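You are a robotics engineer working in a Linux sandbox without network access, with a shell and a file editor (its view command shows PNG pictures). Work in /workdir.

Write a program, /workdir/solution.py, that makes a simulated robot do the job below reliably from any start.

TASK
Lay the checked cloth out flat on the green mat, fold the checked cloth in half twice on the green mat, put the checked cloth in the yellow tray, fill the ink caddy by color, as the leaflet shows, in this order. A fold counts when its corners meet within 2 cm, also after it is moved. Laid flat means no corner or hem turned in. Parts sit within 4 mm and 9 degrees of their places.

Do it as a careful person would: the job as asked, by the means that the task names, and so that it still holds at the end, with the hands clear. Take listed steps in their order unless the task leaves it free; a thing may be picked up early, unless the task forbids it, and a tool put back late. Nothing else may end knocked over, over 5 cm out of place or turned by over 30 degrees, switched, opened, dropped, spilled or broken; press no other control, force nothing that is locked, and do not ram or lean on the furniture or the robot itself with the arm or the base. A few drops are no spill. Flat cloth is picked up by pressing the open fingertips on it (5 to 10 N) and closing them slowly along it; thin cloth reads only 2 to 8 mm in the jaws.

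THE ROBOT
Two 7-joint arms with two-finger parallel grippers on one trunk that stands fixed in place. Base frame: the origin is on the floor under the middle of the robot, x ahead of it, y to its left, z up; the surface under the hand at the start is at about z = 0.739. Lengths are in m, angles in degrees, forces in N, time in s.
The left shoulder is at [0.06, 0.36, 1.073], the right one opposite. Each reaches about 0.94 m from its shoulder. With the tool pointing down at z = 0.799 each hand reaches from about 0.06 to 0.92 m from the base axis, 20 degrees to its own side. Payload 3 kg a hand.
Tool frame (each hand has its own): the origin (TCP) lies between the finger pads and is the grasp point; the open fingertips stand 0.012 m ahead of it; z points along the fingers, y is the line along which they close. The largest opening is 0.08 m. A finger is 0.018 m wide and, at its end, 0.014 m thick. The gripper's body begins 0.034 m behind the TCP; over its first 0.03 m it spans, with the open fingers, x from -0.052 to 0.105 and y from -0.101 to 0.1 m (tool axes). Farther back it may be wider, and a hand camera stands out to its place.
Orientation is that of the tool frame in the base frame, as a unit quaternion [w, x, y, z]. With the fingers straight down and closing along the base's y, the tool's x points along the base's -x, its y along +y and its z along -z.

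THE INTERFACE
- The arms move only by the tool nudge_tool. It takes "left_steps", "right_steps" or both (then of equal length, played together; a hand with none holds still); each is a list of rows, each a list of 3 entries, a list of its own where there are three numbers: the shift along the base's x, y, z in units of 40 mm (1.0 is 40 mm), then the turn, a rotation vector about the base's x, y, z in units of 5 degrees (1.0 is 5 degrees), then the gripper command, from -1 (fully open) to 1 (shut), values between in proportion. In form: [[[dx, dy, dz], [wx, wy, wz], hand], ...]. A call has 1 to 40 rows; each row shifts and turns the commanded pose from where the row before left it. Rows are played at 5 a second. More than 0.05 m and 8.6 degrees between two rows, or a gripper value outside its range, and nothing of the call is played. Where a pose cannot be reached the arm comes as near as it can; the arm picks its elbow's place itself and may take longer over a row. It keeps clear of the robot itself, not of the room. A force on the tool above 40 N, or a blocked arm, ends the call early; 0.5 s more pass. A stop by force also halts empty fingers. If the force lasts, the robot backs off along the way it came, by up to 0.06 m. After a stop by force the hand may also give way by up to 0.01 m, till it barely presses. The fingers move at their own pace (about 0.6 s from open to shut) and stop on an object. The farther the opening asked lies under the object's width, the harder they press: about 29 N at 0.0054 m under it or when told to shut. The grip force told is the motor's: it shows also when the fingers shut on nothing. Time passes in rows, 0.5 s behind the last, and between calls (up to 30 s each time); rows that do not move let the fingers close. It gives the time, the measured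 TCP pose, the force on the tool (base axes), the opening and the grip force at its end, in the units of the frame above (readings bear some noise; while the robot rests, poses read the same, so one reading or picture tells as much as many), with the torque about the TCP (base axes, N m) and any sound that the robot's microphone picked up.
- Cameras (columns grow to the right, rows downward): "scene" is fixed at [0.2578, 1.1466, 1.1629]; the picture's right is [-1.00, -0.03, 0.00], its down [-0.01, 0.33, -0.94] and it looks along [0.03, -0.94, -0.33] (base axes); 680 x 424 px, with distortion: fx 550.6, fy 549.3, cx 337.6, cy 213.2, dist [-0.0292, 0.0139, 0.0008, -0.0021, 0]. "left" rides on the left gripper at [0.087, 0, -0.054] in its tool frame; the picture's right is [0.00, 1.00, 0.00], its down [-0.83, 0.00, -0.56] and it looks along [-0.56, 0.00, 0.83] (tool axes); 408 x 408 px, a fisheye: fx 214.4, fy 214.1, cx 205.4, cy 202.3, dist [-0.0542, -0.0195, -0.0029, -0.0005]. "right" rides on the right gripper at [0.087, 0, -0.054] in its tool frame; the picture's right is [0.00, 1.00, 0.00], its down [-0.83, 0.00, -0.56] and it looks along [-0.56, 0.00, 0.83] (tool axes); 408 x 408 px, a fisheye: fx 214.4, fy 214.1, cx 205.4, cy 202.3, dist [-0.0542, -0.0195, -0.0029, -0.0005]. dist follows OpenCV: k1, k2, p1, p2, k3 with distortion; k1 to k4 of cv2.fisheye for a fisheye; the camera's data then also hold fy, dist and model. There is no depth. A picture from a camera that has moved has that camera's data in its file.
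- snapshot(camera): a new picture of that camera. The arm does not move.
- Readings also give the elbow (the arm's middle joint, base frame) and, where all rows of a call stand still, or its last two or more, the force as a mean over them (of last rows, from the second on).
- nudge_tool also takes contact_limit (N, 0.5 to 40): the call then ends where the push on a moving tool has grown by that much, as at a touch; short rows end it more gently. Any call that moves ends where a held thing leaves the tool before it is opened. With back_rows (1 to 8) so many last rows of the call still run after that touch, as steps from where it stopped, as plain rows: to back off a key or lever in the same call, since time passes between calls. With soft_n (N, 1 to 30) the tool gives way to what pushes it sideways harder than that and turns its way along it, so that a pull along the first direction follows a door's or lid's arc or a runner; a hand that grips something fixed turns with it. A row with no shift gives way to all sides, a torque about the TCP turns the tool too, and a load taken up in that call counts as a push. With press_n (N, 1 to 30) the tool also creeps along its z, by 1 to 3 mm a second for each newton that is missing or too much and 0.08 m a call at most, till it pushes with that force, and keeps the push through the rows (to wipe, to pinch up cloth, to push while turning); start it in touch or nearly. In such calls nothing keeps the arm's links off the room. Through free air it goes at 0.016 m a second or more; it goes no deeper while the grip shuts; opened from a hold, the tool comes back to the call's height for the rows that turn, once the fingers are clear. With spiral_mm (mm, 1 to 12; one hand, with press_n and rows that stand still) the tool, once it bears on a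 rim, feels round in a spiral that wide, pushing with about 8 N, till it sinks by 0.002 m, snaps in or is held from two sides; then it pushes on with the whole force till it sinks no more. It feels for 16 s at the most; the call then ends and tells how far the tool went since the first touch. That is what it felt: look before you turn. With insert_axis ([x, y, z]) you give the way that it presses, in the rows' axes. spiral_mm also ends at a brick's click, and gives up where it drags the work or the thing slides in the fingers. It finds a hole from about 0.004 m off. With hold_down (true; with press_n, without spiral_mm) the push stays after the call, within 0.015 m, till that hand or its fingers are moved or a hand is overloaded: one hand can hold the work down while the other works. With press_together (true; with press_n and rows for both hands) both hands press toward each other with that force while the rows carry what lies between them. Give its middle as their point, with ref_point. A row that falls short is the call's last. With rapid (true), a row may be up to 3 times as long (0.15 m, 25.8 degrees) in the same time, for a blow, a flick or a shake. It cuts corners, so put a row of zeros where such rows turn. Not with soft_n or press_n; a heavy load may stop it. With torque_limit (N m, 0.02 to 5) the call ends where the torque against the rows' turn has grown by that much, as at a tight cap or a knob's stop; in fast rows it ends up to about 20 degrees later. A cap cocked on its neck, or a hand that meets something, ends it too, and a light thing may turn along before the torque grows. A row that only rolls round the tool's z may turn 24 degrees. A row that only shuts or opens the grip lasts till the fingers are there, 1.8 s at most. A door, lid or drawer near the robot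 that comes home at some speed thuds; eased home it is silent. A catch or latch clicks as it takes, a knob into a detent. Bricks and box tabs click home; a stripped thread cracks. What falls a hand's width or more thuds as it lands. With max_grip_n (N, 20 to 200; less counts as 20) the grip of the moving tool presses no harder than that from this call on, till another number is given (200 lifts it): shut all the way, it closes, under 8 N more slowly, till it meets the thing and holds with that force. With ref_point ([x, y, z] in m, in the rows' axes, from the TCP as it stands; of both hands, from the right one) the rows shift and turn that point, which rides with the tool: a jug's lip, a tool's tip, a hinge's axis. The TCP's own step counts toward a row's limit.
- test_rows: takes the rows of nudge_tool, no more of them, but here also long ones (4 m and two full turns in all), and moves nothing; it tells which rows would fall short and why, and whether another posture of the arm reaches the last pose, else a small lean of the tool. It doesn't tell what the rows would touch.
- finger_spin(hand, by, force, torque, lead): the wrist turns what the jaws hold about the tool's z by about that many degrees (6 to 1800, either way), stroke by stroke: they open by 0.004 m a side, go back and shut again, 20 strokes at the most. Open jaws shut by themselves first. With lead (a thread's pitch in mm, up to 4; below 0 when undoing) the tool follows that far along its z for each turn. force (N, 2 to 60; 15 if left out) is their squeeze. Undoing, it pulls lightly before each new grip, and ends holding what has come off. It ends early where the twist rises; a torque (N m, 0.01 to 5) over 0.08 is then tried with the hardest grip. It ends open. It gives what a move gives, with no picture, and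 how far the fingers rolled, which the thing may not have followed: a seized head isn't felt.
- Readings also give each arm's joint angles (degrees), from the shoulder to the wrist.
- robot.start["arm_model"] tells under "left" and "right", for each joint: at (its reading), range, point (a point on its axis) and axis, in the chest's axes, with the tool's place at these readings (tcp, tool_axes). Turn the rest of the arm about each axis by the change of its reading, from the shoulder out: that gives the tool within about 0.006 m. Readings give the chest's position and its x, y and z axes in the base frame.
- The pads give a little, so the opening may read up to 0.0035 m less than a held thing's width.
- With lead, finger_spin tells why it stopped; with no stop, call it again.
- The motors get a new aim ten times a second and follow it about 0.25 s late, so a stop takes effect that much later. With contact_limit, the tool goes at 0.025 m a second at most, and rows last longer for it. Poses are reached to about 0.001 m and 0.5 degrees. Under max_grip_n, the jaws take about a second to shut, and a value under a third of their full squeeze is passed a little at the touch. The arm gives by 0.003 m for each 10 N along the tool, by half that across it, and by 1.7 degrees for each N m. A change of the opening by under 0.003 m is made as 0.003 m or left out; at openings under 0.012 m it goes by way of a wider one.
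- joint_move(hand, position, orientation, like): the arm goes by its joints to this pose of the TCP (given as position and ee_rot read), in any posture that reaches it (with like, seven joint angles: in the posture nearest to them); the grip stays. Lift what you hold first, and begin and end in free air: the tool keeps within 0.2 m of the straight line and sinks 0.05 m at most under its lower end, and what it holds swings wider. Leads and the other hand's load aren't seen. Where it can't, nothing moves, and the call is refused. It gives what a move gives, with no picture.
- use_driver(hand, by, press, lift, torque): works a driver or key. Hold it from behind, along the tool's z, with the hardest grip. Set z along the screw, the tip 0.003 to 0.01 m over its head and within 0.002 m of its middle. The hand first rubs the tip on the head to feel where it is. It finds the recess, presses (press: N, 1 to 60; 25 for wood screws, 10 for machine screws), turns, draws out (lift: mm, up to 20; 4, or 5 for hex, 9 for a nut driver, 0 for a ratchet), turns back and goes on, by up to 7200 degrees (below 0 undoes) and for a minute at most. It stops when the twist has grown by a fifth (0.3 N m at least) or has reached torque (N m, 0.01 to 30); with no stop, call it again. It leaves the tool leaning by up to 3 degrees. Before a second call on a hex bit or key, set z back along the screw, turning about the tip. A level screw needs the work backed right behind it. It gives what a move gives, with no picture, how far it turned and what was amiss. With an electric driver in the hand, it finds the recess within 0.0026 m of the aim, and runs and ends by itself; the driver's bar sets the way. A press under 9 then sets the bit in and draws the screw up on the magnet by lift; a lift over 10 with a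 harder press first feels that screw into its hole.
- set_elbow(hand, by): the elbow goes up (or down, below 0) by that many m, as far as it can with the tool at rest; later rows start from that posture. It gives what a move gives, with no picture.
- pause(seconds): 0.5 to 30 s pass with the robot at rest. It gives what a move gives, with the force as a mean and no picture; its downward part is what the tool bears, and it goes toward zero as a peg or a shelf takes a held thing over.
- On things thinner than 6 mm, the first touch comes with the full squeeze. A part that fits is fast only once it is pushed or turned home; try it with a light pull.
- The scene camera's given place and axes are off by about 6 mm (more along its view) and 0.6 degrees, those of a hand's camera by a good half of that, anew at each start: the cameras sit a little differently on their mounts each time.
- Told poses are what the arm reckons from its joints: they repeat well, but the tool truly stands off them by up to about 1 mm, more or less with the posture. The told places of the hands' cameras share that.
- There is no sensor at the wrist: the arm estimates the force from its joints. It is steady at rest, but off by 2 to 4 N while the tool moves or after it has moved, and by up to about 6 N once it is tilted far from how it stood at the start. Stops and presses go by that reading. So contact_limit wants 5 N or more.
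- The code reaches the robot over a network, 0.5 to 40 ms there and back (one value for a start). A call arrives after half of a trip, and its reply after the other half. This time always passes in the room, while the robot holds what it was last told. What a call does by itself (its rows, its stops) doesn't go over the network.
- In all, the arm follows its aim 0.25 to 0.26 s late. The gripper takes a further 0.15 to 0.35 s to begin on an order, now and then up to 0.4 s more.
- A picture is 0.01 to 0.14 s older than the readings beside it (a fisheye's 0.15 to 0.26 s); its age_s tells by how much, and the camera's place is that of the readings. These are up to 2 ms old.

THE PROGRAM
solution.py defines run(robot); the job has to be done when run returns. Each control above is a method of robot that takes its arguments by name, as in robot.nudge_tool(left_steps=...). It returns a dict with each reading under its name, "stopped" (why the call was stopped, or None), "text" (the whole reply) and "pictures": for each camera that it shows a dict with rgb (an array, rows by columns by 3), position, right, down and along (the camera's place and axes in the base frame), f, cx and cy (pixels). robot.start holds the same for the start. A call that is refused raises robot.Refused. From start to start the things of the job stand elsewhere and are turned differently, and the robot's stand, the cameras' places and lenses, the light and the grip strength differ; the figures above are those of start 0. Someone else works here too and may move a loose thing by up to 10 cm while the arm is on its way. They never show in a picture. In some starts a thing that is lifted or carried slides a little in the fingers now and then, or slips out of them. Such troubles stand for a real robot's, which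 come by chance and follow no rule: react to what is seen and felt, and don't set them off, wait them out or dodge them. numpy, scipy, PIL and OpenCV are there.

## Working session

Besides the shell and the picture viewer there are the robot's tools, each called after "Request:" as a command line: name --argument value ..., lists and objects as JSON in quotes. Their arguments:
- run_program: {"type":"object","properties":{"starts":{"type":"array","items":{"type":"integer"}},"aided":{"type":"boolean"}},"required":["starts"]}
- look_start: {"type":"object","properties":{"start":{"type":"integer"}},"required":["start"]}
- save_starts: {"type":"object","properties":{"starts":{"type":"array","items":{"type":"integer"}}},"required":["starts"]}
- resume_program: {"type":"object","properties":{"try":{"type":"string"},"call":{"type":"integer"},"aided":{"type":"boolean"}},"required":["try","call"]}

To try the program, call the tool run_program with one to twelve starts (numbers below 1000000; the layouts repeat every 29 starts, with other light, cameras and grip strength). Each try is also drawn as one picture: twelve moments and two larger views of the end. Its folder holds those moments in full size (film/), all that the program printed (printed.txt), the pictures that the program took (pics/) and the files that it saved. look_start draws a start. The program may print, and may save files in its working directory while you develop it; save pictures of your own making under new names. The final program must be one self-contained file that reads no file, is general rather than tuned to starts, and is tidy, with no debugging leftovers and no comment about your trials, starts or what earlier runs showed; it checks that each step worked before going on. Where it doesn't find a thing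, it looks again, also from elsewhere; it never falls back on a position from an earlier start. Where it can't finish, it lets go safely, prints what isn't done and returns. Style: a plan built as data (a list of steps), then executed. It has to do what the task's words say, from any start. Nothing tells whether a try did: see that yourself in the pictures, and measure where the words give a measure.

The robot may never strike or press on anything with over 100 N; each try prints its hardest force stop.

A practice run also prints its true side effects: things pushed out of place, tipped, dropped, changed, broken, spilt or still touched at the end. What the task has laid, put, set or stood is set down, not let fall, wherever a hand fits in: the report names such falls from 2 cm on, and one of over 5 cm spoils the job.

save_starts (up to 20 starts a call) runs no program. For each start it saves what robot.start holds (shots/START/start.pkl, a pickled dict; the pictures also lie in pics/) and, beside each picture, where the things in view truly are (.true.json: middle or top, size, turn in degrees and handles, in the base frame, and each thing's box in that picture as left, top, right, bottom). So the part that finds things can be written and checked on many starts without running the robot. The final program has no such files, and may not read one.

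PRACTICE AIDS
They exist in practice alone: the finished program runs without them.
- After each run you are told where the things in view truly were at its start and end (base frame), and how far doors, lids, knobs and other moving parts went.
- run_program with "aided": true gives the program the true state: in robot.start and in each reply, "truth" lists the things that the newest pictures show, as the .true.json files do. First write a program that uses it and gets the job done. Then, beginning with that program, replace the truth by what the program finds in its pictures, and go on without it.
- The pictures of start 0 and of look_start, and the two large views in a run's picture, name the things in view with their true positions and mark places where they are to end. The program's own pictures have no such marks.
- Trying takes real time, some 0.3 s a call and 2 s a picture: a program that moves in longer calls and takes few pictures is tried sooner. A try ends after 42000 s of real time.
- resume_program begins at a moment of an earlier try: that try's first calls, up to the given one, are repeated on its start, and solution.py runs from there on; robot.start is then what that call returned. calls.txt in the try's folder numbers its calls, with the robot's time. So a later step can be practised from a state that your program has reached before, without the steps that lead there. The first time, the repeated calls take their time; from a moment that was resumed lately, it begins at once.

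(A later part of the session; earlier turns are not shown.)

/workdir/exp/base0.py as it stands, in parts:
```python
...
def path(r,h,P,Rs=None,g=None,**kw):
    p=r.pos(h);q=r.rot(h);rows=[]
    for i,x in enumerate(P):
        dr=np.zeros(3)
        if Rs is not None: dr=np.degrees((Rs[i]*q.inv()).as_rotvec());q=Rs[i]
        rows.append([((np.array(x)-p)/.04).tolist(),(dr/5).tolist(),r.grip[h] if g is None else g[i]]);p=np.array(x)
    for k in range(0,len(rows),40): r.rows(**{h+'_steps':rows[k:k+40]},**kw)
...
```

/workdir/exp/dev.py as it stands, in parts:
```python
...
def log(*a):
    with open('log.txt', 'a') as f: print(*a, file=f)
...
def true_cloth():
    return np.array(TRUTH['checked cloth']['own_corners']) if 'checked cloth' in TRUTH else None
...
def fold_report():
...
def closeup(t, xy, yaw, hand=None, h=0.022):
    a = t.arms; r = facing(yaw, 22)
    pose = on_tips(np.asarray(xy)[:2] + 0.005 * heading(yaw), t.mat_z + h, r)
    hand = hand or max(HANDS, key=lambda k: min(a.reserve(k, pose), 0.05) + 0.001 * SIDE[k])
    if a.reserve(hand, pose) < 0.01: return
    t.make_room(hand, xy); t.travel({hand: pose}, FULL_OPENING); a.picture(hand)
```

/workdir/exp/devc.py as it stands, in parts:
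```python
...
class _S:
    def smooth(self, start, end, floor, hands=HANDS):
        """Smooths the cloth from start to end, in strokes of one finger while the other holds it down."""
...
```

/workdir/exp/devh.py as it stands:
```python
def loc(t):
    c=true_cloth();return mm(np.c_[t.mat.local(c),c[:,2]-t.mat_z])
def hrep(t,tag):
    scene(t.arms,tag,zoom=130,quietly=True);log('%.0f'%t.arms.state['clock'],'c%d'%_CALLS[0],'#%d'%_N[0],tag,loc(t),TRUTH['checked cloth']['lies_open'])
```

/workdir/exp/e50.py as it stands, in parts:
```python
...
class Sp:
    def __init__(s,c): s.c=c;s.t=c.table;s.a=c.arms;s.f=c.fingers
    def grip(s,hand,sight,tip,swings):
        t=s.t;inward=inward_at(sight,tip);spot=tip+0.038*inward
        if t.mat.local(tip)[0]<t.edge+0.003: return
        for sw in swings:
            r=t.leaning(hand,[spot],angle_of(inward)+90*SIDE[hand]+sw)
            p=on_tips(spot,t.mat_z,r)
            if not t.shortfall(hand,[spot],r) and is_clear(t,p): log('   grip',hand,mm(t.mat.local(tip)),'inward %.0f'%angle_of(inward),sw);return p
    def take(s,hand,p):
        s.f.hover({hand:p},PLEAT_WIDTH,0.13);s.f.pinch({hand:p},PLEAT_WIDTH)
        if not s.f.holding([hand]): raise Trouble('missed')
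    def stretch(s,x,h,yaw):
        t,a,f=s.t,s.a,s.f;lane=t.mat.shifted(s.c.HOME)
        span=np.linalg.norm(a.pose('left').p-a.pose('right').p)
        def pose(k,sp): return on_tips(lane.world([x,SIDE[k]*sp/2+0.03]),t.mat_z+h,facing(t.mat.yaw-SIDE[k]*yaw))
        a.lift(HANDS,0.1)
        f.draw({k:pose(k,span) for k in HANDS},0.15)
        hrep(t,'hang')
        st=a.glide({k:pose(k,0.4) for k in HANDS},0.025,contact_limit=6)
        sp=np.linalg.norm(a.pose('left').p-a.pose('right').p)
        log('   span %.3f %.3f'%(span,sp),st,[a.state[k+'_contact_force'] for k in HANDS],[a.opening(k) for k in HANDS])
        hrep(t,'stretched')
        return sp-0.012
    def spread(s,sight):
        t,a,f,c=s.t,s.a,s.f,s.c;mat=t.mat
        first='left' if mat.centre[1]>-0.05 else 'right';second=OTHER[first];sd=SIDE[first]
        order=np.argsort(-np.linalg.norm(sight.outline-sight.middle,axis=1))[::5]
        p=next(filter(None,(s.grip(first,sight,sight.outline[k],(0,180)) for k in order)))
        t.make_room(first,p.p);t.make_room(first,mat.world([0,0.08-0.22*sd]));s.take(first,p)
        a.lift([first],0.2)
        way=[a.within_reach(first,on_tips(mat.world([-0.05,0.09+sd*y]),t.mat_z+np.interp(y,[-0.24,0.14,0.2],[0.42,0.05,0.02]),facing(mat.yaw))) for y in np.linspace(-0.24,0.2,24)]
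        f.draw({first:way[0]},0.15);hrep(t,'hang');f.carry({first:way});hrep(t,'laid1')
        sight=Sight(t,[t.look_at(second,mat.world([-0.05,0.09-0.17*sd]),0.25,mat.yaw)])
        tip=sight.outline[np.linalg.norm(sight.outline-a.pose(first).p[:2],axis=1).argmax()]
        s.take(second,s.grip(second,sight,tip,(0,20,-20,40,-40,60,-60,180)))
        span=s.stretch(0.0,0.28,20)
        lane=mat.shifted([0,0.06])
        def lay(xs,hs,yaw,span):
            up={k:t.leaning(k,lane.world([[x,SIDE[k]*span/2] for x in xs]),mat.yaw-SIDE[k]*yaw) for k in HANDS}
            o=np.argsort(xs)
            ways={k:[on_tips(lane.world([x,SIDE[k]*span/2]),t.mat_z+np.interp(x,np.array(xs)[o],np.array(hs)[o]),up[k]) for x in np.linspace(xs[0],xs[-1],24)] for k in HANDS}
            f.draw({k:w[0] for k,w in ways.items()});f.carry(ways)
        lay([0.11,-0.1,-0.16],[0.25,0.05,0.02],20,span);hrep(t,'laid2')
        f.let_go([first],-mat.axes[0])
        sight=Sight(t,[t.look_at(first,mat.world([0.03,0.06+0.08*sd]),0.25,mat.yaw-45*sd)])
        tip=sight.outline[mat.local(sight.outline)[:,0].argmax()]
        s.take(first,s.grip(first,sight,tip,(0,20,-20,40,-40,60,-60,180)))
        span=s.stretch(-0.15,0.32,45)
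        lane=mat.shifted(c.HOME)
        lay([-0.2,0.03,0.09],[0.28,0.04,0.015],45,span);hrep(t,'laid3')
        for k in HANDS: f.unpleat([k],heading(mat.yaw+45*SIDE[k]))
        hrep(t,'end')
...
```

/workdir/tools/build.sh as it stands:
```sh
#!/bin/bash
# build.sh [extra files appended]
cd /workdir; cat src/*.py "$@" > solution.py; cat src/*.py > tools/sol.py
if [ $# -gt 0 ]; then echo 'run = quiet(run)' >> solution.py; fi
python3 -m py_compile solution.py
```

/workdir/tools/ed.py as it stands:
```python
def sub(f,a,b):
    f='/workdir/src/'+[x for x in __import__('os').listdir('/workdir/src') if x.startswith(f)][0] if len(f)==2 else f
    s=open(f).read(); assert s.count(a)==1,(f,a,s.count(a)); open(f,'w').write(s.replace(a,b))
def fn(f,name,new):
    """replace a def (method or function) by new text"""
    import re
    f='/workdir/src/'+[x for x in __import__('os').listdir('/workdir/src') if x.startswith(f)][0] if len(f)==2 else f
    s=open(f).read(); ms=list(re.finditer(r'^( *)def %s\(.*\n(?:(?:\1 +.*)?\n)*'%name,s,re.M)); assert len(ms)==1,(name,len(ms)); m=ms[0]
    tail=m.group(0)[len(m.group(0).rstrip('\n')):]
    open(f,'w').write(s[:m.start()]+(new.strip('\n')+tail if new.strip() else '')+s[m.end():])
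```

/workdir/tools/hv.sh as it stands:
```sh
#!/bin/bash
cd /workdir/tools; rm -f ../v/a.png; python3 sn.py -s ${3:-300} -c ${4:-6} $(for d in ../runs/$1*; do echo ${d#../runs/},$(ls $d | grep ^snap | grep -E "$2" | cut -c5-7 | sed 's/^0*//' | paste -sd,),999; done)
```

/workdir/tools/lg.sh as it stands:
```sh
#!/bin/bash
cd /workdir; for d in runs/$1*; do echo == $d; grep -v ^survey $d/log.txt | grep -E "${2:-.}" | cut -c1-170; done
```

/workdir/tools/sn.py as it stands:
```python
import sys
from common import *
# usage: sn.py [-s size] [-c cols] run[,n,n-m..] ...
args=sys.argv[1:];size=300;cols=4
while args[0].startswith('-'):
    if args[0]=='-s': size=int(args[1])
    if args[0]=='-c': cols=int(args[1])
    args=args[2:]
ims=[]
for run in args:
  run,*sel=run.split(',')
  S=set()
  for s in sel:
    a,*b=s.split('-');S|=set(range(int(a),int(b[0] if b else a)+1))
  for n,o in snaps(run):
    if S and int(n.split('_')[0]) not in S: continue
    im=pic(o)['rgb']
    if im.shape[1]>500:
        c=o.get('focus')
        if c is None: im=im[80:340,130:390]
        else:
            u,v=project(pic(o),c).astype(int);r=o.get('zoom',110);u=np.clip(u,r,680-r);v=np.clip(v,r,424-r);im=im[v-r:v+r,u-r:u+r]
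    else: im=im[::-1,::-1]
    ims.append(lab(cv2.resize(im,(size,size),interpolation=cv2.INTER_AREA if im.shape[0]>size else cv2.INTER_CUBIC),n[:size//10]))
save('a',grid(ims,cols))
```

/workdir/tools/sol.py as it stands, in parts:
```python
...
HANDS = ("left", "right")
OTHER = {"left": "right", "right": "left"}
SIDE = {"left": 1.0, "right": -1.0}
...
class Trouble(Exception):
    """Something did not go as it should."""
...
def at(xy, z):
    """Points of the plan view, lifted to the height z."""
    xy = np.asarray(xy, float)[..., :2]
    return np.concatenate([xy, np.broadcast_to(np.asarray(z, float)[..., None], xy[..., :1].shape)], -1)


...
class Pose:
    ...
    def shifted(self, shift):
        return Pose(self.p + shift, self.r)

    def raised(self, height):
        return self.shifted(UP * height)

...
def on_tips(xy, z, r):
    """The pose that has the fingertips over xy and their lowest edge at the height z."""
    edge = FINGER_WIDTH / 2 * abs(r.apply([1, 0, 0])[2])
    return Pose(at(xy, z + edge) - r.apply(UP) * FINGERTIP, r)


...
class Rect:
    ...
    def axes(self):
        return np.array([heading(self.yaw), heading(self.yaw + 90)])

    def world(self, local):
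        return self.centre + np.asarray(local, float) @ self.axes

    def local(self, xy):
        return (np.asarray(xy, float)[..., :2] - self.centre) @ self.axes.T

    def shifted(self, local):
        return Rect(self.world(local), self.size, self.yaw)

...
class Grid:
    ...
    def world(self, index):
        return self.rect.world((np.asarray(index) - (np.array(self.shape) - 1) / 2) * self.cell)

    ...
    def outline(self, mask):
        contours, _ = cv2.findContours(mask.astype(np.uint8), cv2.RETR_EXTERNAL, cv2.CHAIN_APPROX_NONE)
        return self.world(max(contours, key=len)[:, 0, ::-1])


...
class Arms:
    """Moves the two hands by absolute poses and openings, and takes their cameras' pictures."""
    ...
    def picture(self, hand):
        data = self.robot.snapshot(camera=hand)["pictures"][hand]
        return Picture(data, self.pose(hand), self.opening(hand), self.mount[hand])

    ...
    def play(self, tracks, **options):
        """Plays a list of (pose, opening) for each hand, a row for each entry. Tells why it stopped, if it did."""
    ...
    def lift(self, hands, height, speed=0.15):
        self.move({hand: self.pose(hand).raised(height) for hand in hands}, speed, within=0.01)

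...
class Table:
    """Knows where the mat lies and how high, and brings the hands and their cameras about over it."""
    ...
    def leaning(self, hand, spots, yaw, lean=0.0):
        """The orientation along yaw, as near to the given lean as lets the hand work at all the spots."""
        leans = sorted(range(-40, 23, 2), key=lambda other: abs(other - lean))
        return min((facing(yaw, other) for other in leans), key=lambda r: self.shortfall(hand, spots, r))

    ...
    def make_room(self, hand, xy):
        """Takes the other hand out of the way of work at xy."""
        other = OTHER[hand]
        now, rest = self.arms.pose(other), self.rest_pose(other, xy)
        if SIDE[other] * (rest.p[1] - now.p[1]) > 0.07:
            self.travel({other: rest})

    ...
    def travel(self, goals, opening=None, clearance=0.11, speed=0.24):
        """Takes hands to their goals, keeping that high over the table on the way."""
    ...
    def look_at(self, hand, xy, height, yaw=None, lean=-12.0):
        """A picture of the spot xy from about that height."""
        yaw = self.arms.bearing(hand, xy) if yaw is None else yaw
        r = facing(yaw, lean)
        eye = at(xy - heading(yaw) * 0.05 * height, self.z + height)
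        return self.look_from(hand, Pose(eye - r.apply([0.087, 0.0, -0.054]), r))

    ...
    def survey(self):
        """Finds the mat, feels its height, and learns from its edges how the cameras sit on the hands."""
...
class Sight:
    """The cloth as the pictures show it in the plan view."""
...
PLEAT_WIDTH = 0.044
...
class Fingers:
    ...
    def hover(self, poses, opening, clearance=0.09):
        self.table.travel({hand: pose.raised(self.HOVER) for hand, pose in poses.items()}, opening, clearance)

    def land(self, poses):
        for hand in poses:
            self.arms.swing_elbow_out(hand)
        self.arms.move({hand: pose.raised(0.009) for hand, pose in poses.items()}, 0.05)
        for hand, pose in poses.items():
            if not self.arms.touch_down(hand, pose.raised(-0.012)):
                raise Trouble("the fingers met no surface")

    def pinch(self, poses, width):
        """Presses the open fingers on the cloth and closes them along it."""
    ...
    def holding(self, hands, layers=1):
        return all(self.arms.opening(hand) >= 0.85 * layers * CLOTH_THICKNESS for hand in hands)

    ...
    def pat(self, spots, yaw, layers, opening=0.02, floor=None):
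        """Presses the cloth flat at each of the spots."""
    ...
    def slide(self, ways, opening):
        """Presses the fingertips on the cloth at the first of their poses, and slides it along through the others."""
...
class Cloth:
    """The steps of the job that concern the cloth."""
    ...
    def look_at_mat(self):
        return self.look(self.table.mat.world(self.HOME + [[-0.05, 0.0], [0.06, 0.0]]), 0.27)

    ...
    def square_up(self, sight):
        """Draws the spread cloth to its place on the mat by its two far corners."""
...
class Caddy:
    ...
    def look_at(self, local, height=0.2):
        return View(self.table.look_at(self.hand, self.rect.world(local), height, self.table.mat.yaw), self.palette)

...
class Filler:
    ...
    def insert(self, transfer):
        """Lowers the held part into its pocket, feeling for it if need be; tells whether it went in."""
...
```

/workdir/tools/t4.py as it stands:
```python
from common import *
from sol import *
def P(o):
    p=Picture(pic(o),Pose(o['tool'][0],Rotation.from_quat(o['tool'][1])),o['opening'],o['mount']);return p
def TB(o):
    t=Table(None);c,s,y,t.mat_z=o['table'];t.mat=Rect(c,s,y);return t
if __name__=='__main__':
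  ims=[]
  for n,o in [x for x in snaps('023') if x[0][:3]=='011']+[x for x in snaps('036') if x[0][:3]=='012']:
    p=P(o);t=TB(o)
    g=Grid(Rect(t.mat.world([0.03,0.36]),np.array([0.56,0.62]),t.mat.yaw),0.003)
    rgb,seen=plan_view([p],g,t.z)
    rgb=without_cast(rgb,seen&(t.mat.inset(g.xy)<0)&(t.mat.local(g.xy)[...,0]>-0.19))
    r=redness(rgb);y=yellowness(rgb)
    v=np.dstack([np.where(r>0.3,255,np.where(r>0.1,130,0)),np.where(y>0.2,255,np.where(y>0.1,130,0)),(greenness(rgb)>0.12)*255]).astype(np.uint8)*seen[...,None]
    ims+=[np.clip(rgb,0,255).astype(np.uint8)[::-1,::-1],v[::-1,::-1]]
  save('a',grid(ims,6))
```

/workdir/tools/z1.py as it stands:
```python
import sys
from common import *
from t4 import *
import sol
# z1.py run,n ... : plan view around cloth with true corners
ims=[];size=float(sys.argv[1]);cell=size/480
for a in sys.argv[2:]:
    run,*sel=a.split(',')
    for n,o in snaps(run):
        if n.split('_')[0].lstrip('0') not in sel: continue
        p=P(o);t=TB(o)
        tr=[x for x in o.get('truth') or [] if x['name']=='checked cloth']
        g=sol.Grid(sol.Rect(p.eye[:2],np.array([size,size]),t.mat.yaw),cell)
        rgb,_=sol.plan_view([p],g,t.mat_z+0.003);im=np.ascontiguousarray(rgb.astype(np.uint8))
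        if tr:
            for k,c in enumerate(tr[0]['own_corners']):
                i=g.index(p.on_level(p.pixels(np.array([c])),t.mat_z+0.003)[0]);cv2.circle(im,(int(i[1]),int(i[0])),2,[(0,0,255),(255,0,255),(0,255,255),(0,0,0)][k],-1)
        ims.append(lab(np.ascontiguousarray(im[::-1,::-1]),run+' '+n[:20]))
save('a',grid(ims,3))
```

View /workdir/v/a.png

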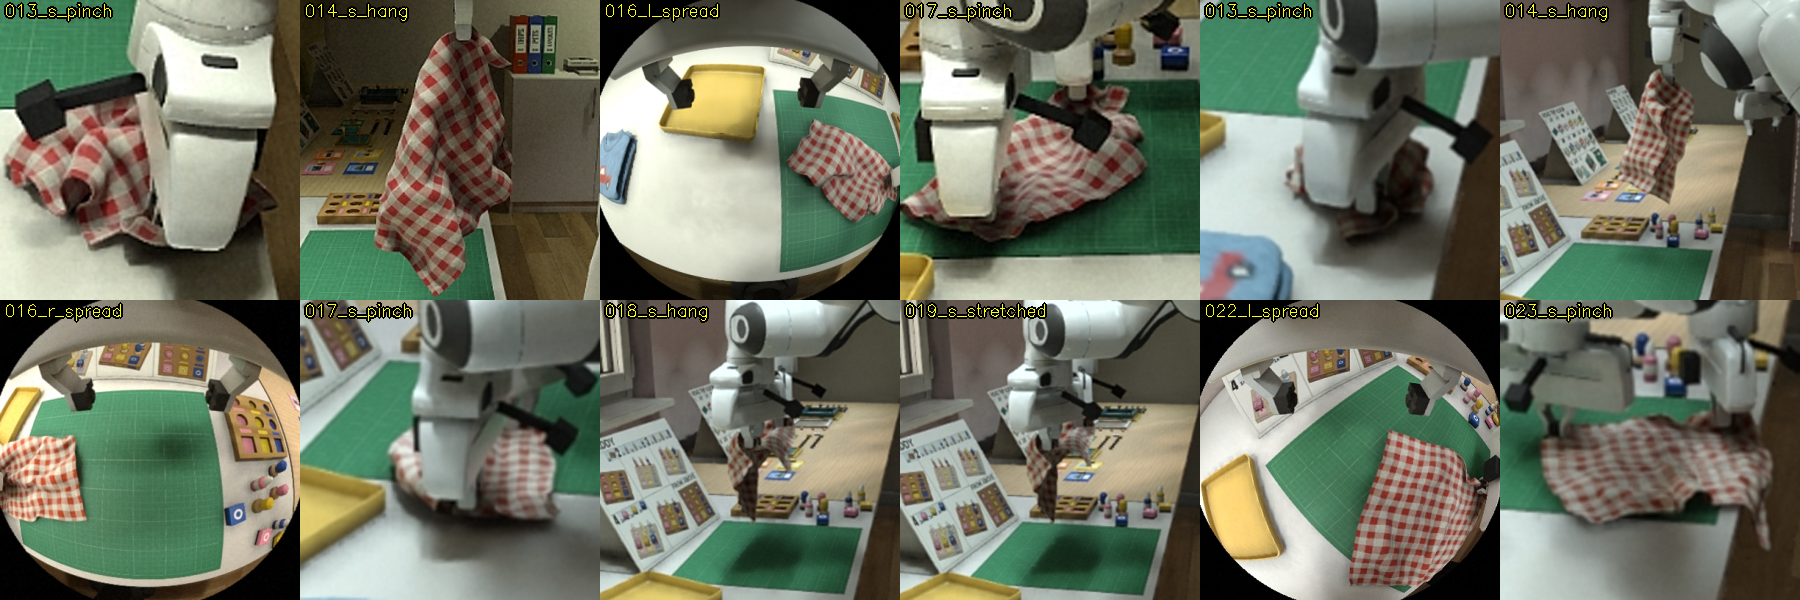

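```bash
cd /workdir && python3 - <<'E'
import sys;sys.path.insert(0,'tools')
from ed import *
f='/workdir/exp/e50.py'
sub(f,"def grip(s,hand,sight,tip,swings):","def grip(s,hand,sight,tip,swings,W=0.05):")
sub(f,"spot=tip+0.038*inward","spot=tip+(W/2+0.016)*inward")
sub(f,"""    def take(s,hand,p):
        s.f.hover({hand:p},PLEAT_WIDTH,0.13);s.f.pinch({hand:p},PLEAT_WIDTH)
        if not s.f.holding([hand]): raise Trouble('missed')""","""    def take(s,hand,p,W=0.05):
        s.f.hover({hand:p},W,0.13);s.f.pinch({hand:p},W);s.a.picture(hand)
        return s.f.holding([hand])
    def take_tip(s,hand,look,pick):
        for W in (0.06,0.076):
            sight=Sight(s.t,[s.t.look_at(hand,*look)])
            if s.take(hand,s.grip(hand,sight,pick(sight.outline),(0,20,-20,40,-40,60,-60,180),W),W): return
        raise Trouble('missed')""")
sub(f,"""        sight=Sight(t,[t.look_at(second,mat.world([-0.05,0.09-0.17*sd]),0.25,mat.yaw)])
        tip=sight.outline[np.linalg.norm(sight.outline-a.pose(first).p[:2],axis=1).argmax()]
        s.take(second,s.grip(second,sight,tip,(0,20,-20,40,-40,60,-60,180)))
""","""        s.take_tip(second,(mat.world([-0.05,0.09-0.17*sd]),0.25,mat.yaw),lambda o:o[np.linalg.norm(o-a.pose(first).p[:2],axis=1).argmax()])
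""")
sub(f,"""        sight=Sight(t,[t.look_at(first,mat.world([0.03,0.06+0.08*sd]),0.25,mat.yaw-45*sd)])
        tip=sight.outline[mat.local(sight.outline)[:,0].argmax()]
        s.take(first,s.grip(first,sight,tip,(0,20,-20,40,-40,60,-60,180)))
""","""        s.take_tip(first,(mat.world([0.03,0.06+0.08*sd]),0.25,mat.yaw-45*sd),lambda o:o[mat.local(o)[:,0].argmax()])
""")
sub(f,"%(span,sp),st,","%(span,sp),bool(st),")
E
tools/build.sh exp/dev.py exp/devh.py exp/e50.py
```

```text
(no output)
```

Request:
run_program --starts '[4,15,20]' --aided true

```text
start 4: the program ran to its end; ended at 178 s after 106 calls; force stops 0; side effects: none; picture: runs/097_start4/film.png
truly, at the start (base frame, m): checked cloth middle [0.459, 0.283, 0.761], its own corners [[0.43, 0.4, 0.743], [0.415, 0.201, 0.745], [0.528, 0.315, 0.743], [0.445, 0.331, 0.752]], 25% lying open; green mat top [0.61, -0.038, 0.744], turned -83.0 degrees; yellow tray top [0.729, 0.317, 0.746], turned -102.0 degrees; pink ink cube middle [0.5, -0.355, 0.753], turned -6.0 degrees; pink dauber middle [0.592, -0.385, 0.768], turned -74.0 degrees; pink ink refill middle [0.61, -0.32, 0.772], turned -174.0 degrees; yellow ink cube middle [0.474, -0.425, 0.753], turned 15.0 degrees; yellow dauber middle [0.569, -0.329, 0.768], turned -80.0 degrees; yellow ink refill middle [0.499, -0.478, 0.772], turned 162.0 degrees; blue ink cube middle [0.558, -0.269, 0.753], turned 104.0 degrees; blue dauber middle [0.641, -0.384, 0.768], turned 95.0 degrees; blue ink refill middle [0.518, -0.402, 0.772], turned 6.0 degrees; oak ink caddy middle [0.744, -0.349, 0.753], turned -83.0 degrees; yellow tray middle [0.729, 0.317, 0.756], turned -102.0 degrees; folded blue baby t-shirt middle [0.537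, 0.552, 0.771]; folded blue baby t-shirt middle [0.532, 0.546, 0.752]
truly, at the end (base frame, m): checked cloth middle [0.607, -0.021, 0.747], its own corners [[0.487, -0.193, 0.756], [0.769, -0.138, 0.748], [0.721, 0.145, 0.75], [0.446, 0.079, 0.764]], 95% lying open; green mat top [0.61, -0.038, 0.744], turned -83.0 degrees; yellow tray top [0.729, 0.317, 0.746], turned -102.0 degrees; pink ink cube middle [0.5, -0.355, 0.753], turned -6.0 degrees; pink dauber middle [0.592, -0.385, 0.768], turned -74.0 degrees; pink ink refill middle [0.61, -0.32, 0.772], turned -174.0 degrees; yellow ink cube middle [0.474, -0.425, 0.753], turned 15.0 degrees; yellow dauber middle [0.569, -0.329, 0.768], turned -80.0 degrees; yellow ink refill middle [0.499, -0.478, 0.772], turned 162.0 degrees; blue ink cube middle [0.558, -0.269, 0.753], turned 104.0 degrees; blue dauber middle [0.641, -0.384, 0.768], turned 95.0 degrees; blue ink refill middle [0.518, -0.402, 0.772], turned 6.0 degrees; ink caddy leaflet middle [0.929, -0.032, 0.875], turned -89.0 degrees; folded blue baby t-shirt middle [0.537, 0.552, 0.771]; folded blue baby t-shirt middle [0.532, 0.546, 0.752]; yellow tray middle [0.729, 0.317, 0.756], turned -102.0 degrees

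start 15: the program ran to its end; ended at 177 s after 107 calls; force stops 0; side effects: none; picture: runs/097_start15/film.png
truly, at the start (base frame, m): checked cloth middle [0.547, 0.201, 0.765], its own corners [[0.527, 0.331, 0.75], [0.519, 0.13, 0.749], [0.642, 0.208, 0.747], [0.578, 0.262, 0.747]], 26% lying open; green mat top [0.688, -0.1, 0.749], turned -86.0 degrees; yellow tray top [0.824, 0.239, 0.751], turned -95.0 degrees; pink ink cube middle [0.557, -0.442, 0.757], turned 174.0 degrees; pink dauber middle [0.677, -0.5, 0.773], turned -111.0 degrees; pink ink refill middle [0.663, -0.362, 0.777], turned -86.0 degrees; yellow ink cube middle [0.575, -0.513, 0.757], turned -66.0 degrees; yellow dauber middle [0.609, -0.378, 0.773], turned -64.0 degrees; yellow ink refill middle [0.675, -0.407, 0.777], turned -60.0 degrees; blue ink cube middle [0.546, -0.364, 0.757], turned -92.0 degrees; blue dauber middle [0.627, -0.434, 0.773], turned -62.0 degrees; blue ink refill middle [0.638, -0.322, 0.777], turned -125.0 degrees; yellow tray middle [0.824, 0.239, 0.761], turned -95.0 degrees
truly, at the end (base frame, m): checked cloth middle [0.714, -0.093, 0.752], its own corners [[0.586, -0.266, 0.762], [0.833, -0.183, 0.759], [0.83, 0.076, 0.759], [0.59, -0.013, 0.765]], 90% lying open; green mat top [0.688, -0.1, 0.749], turned -86.0 degrees; yellow tray top [0.824, 0.239, 0.751], turned -95.0 degrees; pink ink cube middle [0.557, -0.442, 0.757], turned 174.0 degrees; pink dauber middle [0.677, -0.5, 0.773], turned -111.0 degrees; pink ink refill middle [0.663, -0.362, 0.777], turned -86.0 degrees; yellow ink cube middle [0.575, -0.513, 0.757], turned -66.0 degrees; yellow dauber middle [0.609, -0.378, 0.773], turned -64.0 degrees; yellow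 ink refill middle [0.675, -0.407, 0.777], turned -60.0 degrees; blue ink cube middle [0.546, -0.364, 0.757], turned -92.0 degrees; blue dauber middle [0.627, -0.434, 0.773], turned -62.0 degrees; blue ink refill middle [0.638, -0.322, 0.777], turned -125.0 degrees; ink caddy leaflet middle [1.036, -0.1, 0.879], turned -99.0 degrees; oak ink caddy middle [0.807, -0.418, 0.758], turned -86.0 degrees; folded blue baby t-shirt middle [0.645, 0.493, 0.775]; yellow tray middle [0.824, 0.239, 0.761], turned -95.0 degrees

start 20: the program ran to its end; ended at 106 s after 60 calls; force stops 1, the hardest at 60 N; side effects: ink cloth is still touched; picture: runs/097_start20/film.png
truly, at the start (base frame, m): checked cloth middle [0.365, -0.148, 0.772], its own corners [[0.359, -0.089, 0.749], [0.354, -0.134, 0.746], [0.391, -0.185, 0.747], [0.411, -0.096, 0.746]], 22% lying open; green mat top [0.472, -0.456, 0.747], turned -86.0 degrees; yellow tray top [0.594, -0.098, 0.749], turned -84.0 degrees; pink ink cube middle [0.314, -0.757, 0.756], turned 128.0 degrees; pink dauber middle [0.401, -0.723, 0.771], turned -113.0 degrees; pink ink refill middle [0.326, -0.813, 0.775], turned 95.0 degrees; yellow ink cube middle [0.376, -0.866, 0.756], turned -80.0 degrees; yellow dauber middle [0.467, -0.869, 0.771], turned 129.0 degrees; yellow ink refill middle [0.474, -0.804, 0.775], turned 166.0 degrees; blue ink cube middle [0.314, -0.697, 0.756], turned 89.0 degrees; blue dauber middle [0.461, -0.751, 0.771], turned -101.0 degrees; blue ink refill middle [0.33, -0.9, 0.775], turned 113.0 degrees; folded blue baby t-shirt middle [0.429, 0.137, 0.774]; folded blue baby t-shirt middle [0.424, 0.13, 0.755]; oak ink caddy middle [0.589, -0.774, 0.756], turned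 -86.0 degrees; ink caddy leaflet middle [0.809, -0.489, 0.878], turned -95.0 degrees
truly, at the end (base frame, m): checked cloth middle [0.477, -0.401, 1.004], its own corners [[0.467, -0.487, 0.952], [0.469, -0.299, 0.985], [0.42, -0.304, 1.014], [0.444, -0.488, 0.903]], 21% lying open; green mat top [0.472, -0.456, 0.747], turned -86.0 degrees; yellow tray top [0.594, -0.098, 0.749], turned -84.0 degrees; pink ink cube middle [0.314, -0.757, 0.756], turned 128.0 degrees; pink dauber middle [0.401, -0.723, 0.771], turned -113.0 degrees; pink ink refill middle [0.326, -0.813, 0.775], turned 95.0 degrees; yellow ink cube middle [0.376, -0.866, 0.756], turned -80.0 degrees; yellow dauber middle [0.467, -0.869, 0.771], turned 129.0 degrees; yellow ink refill middle [0.474, -0.804, 0.775], turned 166.0 degrees; blue ink cube middle [0.314, -0.697, 0.756], turned 89.0 degrees; blue dauber middle [0.461, -0.751, 0.771], turned -101.0 degrees; blue ink refill middle [0.33, -0.9, 0.775], turned 113.0 degrees; ink caddy leaflet middle [0.809, -0.489, 0.878], turned -95.0 degrees; yellow tray middle [0.594, -0.098, 0.759], turned -84.0 degrees; oak ink caddy middle [0.589, -0.774, 0.756], turned -86.0 degrees
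CRASH Trouble('a hand met something on its way') [('spread', 2099), ('stretch', 2082), ('draw', 856), ('move', 387)]
```

```bash
cd /workdir; tools/lg.sh 097 'span|grip|pinch|end|!!'; tools/hv.sh 097 'spread.take_tip|stretched|look_at_mat' 300 6
```

```text
== runs/097_start15
   grip right [-139,431] inward -82 0
70 c40 #13 pinch 2.6 sides [38, 179, 146, 115] top 55 0.27
   grip left [44,191] inward -93 0
108 c57 #18 pinch 2.2 2.7 sides [201, 248, 89, 242] top 42 0.5
   span 0.267 0.299 True [[0.8, -3.9, 0.8], [-1.1, 6.2, 0.4]] [0.0022, 0.0029]
   grip right [8,57] inward 171 0
144 c80 #25 pinch 2.2 2.2 sides [197, 241, 193, 193] top 39 0.5
   span 0.183 0.188 True [[0.3, -2.7, -0.4], [0.2, 4.5, 0.7]] [0.0021, 0.0021]
168 c100 #32 end [[-113,-159,15],[139,-92,12],[152,167,12],[-93,93,18]] 0.9
== runs/097_start20
   grip right [-79,408] inward -93 0
63 c38 #13 pinch 3.3 HALF [[26,42,0],[42,79,0]] top 49 0.22
   grip left [-34,119] inward -94 -40
101 c56 #18 pinch 3.6 2.6 HALF [[59,-36,-1],[58,6,0]] top 39 0.32
   !! 105.7 draw.move.glide stopped in row 1 (left hand): the force on the tool passed its limit at 60 N (the readings are from after the 
== runs/097_start4
   grip left [-124,444] inward -92 0
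68 c40 #13 pinch 3.4 sides [55, 195, 162, 87] top 62 0.27
   grip right [-107,50] inward 62 0
104 c56 #18 pinch 3.4 2.4 sides [109, 251, 148, 118] top 55 0.48
   span 0.204 0.214 True [[2.0, -5.0, -0.4], [-0.3, 5.5, -1.3]] [0.0034, 0.0024]
   grip left [58,-24] inward 170 0
144 c79 #25 pinch 2.4 2.4 sides [225, 226, 189, 243] top 44 0.69
   span 0.177 0.188 True [[1.4, -2.3, 0.4], [0.0, 3.3, -0.8]] [0.0024, 0.0024]
168 c99 #32 end [[-141,-138,12],[146,-119,4],[133,168,6],[-148,137,20]] 0.95
```

View /workdir/v/a.png

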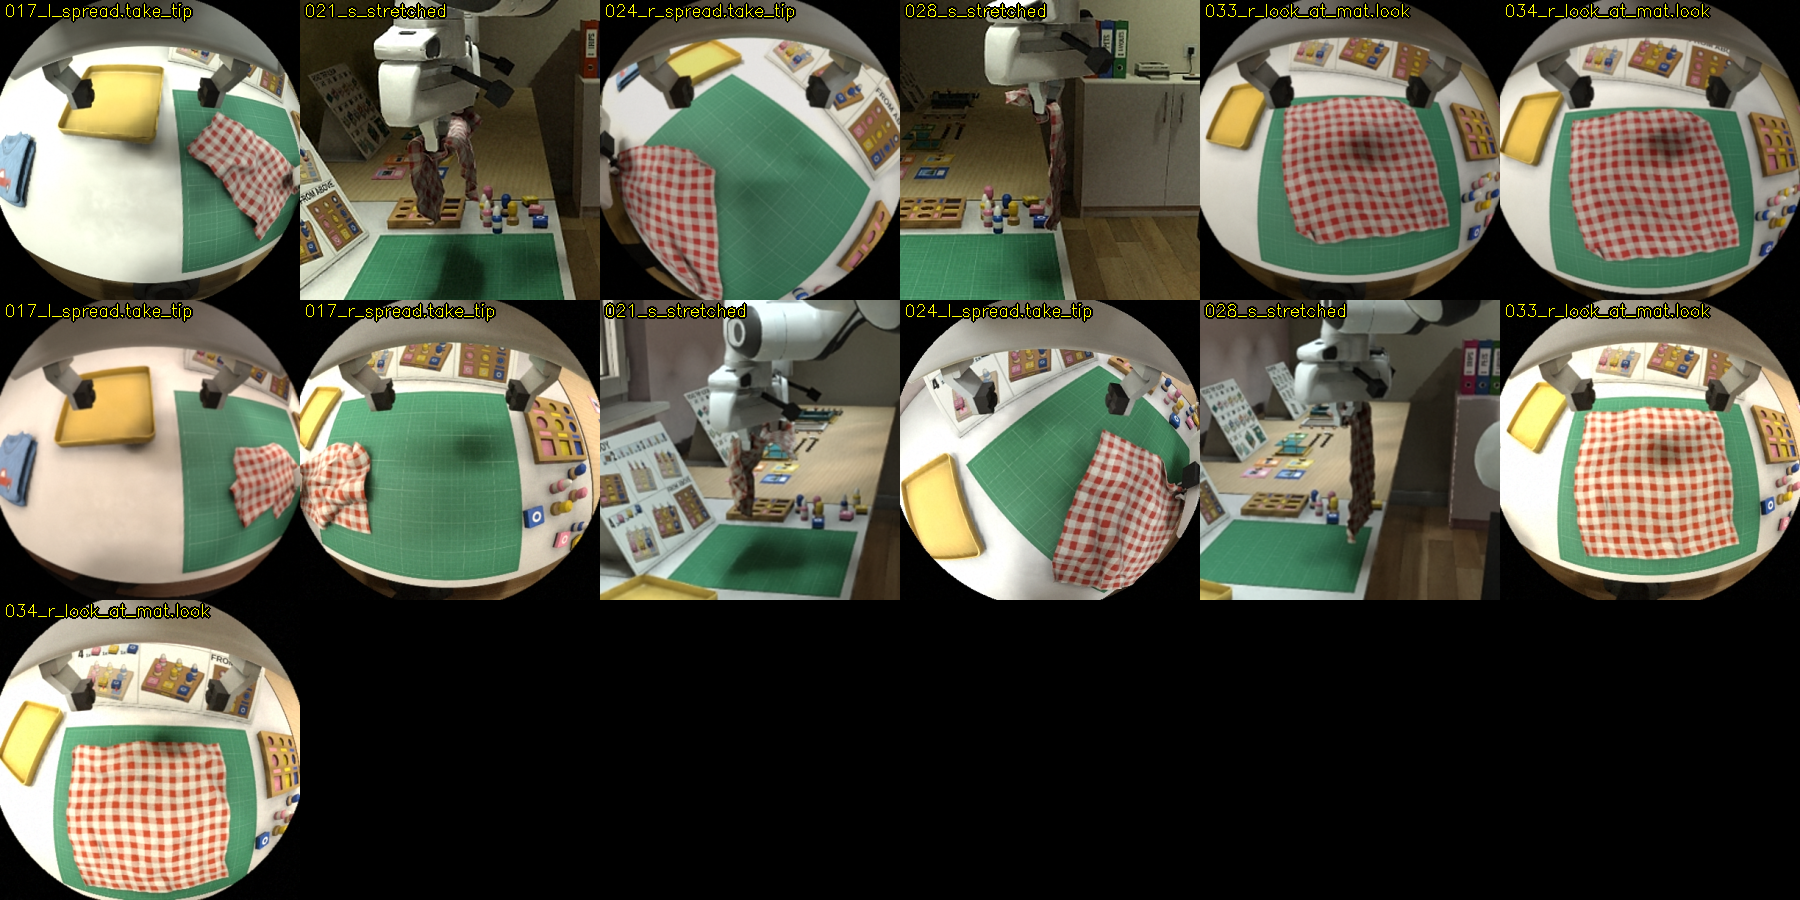

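```bash
cd /workdir && cat > exp/e51.py <<'E'
def run(robot):
    a=Arms(robot);t=Table(a);t.survey();t.edge=-0.2045;c=Cloth(t);f=c.fingers;mat=t.mat
    c.square_up(c.look_at_mat());hrep(t,'squared')
    s=c.look_at_mat();R=s.rect
    for h in HANDS:
        o=OTHER[h];sd=SIDE[h]
        t.make_room(o,R.world([0,-0.07*sd]))
        p={o:on_tips(R.world([0,-0.09*sd]),t.mat_z,t.leaning(o,[R.world([0,-0.09*sd])],mat.yaw+90*sd,10))}
        f.hover(p,0.07);f.land(p);a.play({o:[(a.pose(o),0.07)]*3},press_n=14,hold_down=True)
        for x0,x1,y1 in ((0,0,0.16),(-0.06,-0.155,0.155),(0.06,0.14,0.14)):
            S,E=R.world([x0,0.06*sd]),R.world([x1,y1*sd])
            r=t.leaning(h,[S,E],mat.yaw-sd*(45 if x1>0 else 90))
            q={h:on_tips(S,t.mat_z,r)}
            f.hover(q,0.012);f.land(q);st=a.pose(h)
            a.play({h:[(st.shifted(at(E-S,0)*k),0.012) for k in np.r_[0,np.linspace(0,1,14)]]},press_n=4)
            log([a.state[k+'_contact_force'] for k in HANDS])
            a.lift([h],0.03);hrep(t,'stroke');log(fold_report(),TRUTH['checked cloth']['top_z']-t.mat_z)
        a.lift([o],0.05)
    s=c.look_at_mat()
E
tools/build.sh exp/dev.py exp/devh.py exp/e51.py
```

```text
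(no output)
```

Request:
resume_program --try "097_start15" --call 100 --aided true

```text
start 15: the program ran to its end; ended at 305 s after 92 calls; force stops 0; side effects: none; picture: runs/098_start15/film.png
truly, at the start (base frame, m): checked cloth middle [0.547, 0.201, 0.765], its own corners [[0.527, 0.331, 0.75], [0.519, 0.13, 0.749], [0.642, 0.208, 0.747], [0.578, 0.262, 0.747]], 26% lying open; green mat top [0.688, -0.1, 0.749], turned -86.0 degrees; yellow tray top [0.824, 0.239, 0.751], turned -95.0 degrees; pink ink cube middle [0.557, -0.442, 0.757], turned 174.0 degrees; pink dauber middle [0.677, -0.5, 0.773], turned -111.0 degrees; pink ink refill middle [0.663, -0.362, 0.777], turned -86.0 degrees; yellow ink cube middle [0.575, -0.513, 0.757], turned -66.0 degrees; yellow dauber middle [0.609, -0.378, 0.773], turned -64.0 degrees; yellow ink refill middle [0.675, -0.407, 0.777], turned -60.0 degrees; blue ink cube middle [0.546, -0.364, 0.757], turned -92.0 degrees; blue dauber middle [0.627, -0.434, 0.773], turned -62.0 degrees; blue ink refill middle [0.638, -0.322, 0.777], turned -125.0 degrees; yellow tray middle [0.824, 0.239, 0.761], turned -95.0 degrees
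truly, at the end (base frame, m): checked cloth middle [0.733, -0.095, 0.751], its own corners [[0.628, -0.273, 0.757], [0.881, -0.197, 0.774], [0.837, 0.06, 0.758], [0.573, -0.005, 0.776]], 88% lying open; green mat top [0.688, -0.1, 0.749], turned -86.0 degrees; yellow tray top [0.824, 0.239, 0.751], turned -95.0 degrees; pink ink cube middle [0.557, -0.442, 0.757], turned 174.0 degrees; pink dauber middle [0.677, -0.5, 0.773], turned -111.0 degrees; pink ink refill middle [0.663, -0.362, 0.777], turned -86.0 degrees; yellow ink cube middle [0.575, -0.513, 0.757], turned -66.0 degrees; yellow dauber middle [0.609, -0.378, 0.773], turned -64.0 degrees; yellow ink refill middle [0.675, -0.407, 0.777], turned -60.0 degrees; blue ink cube middle [0.546, -0.364, 0.757], turned -92.0 degrees; blue dauber middle [0.627, -0.434, 0.773], turned -62.0 degrees; blue ink refill middle [0.638, -0.322, 0.777], turned -125.0 degrees; ink caddy leaflet middle [1.04, -0.101, 0.879], turned -98.0 degrees; oak ink caddy middle [0.807, -0.418, 0.758], turned -86.0 degrees; folded blue baby t-shirt middle [0.645, 0.493, 0.775]; yellow tray middle [0.824, 0.239, 0.761], turned -95.0 degrees
```

```bash
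cd /workdir; tools/lg.sh 098; tools/hv.sh 098 'look_at_mat|stroke' 300 6
```

```text
== runs/098_start15
   sight [1, 2] at [30,6] size [284,292] yaw 6.7 area 0.90 gaps [3,29,8,34]
189 c16 #3 slide 11.8 sides [253, 260, 259, 255] top 18 0.9
189 c17 #4 squared [[-109,-159,15],[141,-87,11],[149,172,11],[-93,93,18]] 0.9
   sight [5, 6] at [30,9] size [285,292] yaw 7.4 area 0.90 gaps [3,31,8,33]
[[1.2, -4.8, 2.8], [-0.6, 1.9, 15.0]]
219 c36 #7 stroke [[-108,-154,15],[143,-85,12],[151,174,11],[-93,104,18]] 0.9
sides [259, 260, 259, 253] 0.01760000000000006
[[4.4, -3.9, 3.5], [-2.8, 2.0, 15.8]]
232 c44 #8 stroke [[-108,-140,17],[140,-79,12],[114,175,11],[-146,120,27]] 0.89
sides [262, 255, 254, 266] 0.026600000000000068
[[-1.4, -5.4, 7.3], [0.8, 4.4, 14.8]]
243 c52 #9 stroke [[-108,-138,15],[140,-73,12],[146,185,11],[-116,128,27]] 0.86
sides [266, 256, 257, 268] 0.026600000000000068
[[0.3, 0.3, 13.4], [1.0, 4.0, 5.0]]
270 c68 #10 stroke [[-104,-144,15],[139,-80,12],[152,175,11],[-115,124,27]] 0.88
sides [268, 252, 255, 273] 0.026600000000000068
[[-0.5, -0.9, 15.5], [2.0, 3.9, 4.5]]
283 c76 #11 stroke [[-120,-160,9],[117,-80,12],[155,168,11],[-115,108,28]] 0.85
sides [268, 250, 250, 277] 0.02760000000000007
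[[0.1, -2.0, 14.0], [-2.2, 3.0, 4.4]]
294 c84 #12 stroke [[-72,-169,10],[186,-110,27],[160,149,10],[-110,102,29]] 0.88
sides [274, 264, 259, 274] 0.02860000000000007
   sight [13, 14] at [46,5] size [272,290] yaw 10.3 area 0.87 gaps [18,10,10,7]
```

View /workdir/v/a.png

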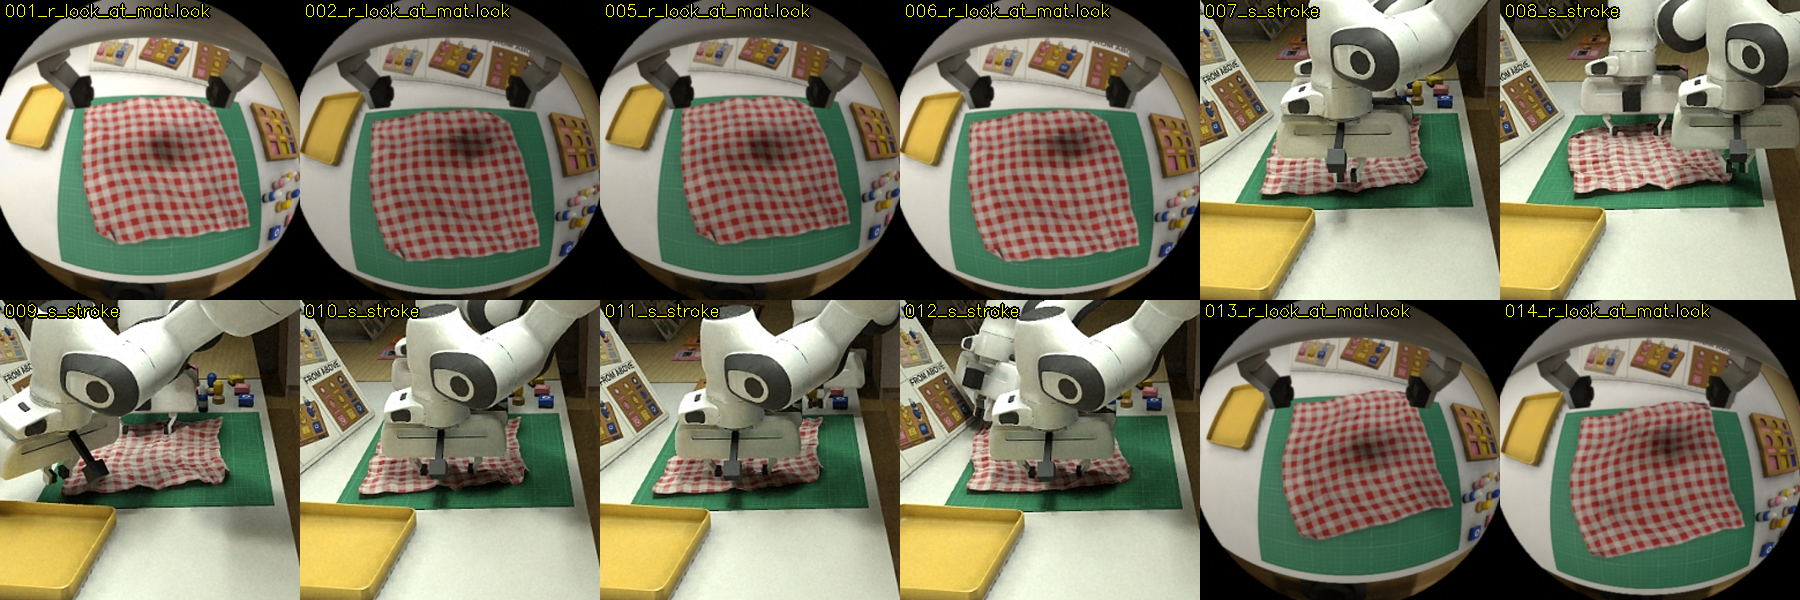

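```bash
cd /workdir/tools; sed -i 's/cell=size\/480/cell=size\/560/' z1.py; python3 z1.py 0.5 098,1,13 097_start4,33
```

```text
(no output)
```

View /workdir/v/a.png

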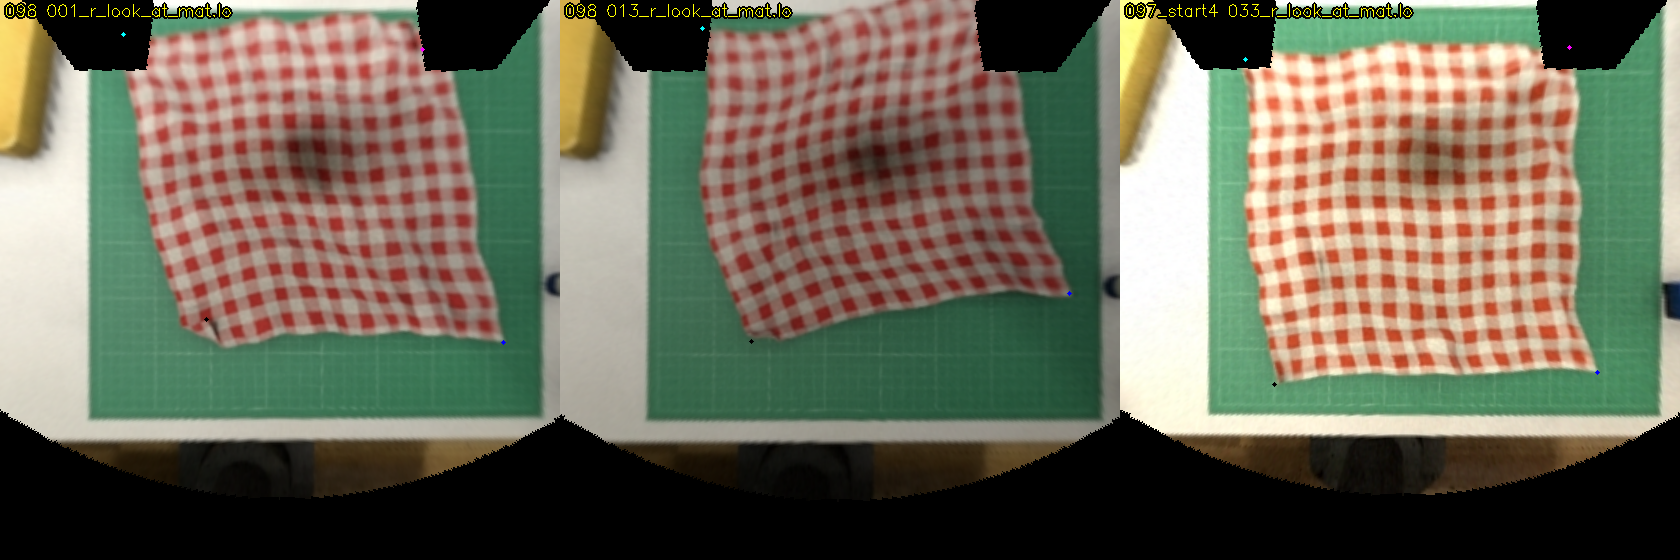

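```bash
cd /workdir && cat > exp/e52.py <<'E'
def R2(t,tag): hrep(t,tag);log('      ',fold_report(),'top %.0f'%(1000*(TRUTH['checked cloth']['top_z']-t.mat_z)))
def run(robot):
    a=Arms(robot);t=Table(a);t.survey();t.edge=-0.2045;c=Cloth(t);f=c.fingers;mat=t.mat
    R2(t,'start')
    closeup(t,mat.world([-0.14,0.1]),mat.yaw,'left',0.04);closeup(t,mat.world([-0.14,-0.08]),mat.yaw,'right',0.04)
    C=mat.local(true_cloth())
    ways={}
    for h,k in zip(HANDS,(3,0)):
        S=mat.world(C[k]+[0.018,-0.02*SIDE[h]]);E=S+mat.axes[1]*SIDE[h]*0.02
        r=t.leaning(h,[S,E],mat.yaw-SIDE[h]*90);ways[h]=[on_tips(S,t.mat_z,r),on_tips(E,t.mat_z,r)]
    t.travel({h:w[0].raised(0.12) for h,w in ways.items()})
    _l=a.lift
    def L(*x): R2(t,'pressed');_l(*x)
    a.lift=L
    f.slide(ways,0.006);R2(t,'nearhem')
    a.lift=_l
    C=mat.local(true_cloth())
    f.pat(mat.world(np.linspace(C[3]+[0.015,-0.006],C[2]+[-0.04,-0.006],8)),mat.yaw+90,1,opening=0.004);R2(t,'pats left')
    C=mat.local(true_cloth())
    f.smooth(mat.world(C[0]+[0.0,0.01]),mat.world(C[1]+[-0.03,0.01]),t.mat_z);R2(t,'smooth right')
    closeup(t,mat.world([-0.14,0.1]),mat.yaw,'left',0.04);closeup(t,mat.world([-0.14,-0.08]),mat.yaw,'right',0.04)
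    s=c.look_at_mat()
E
tools/build.sh exp/dev.py exp/devc.py exp/devh.py exp/e52.py
```

```text
(no output)
```

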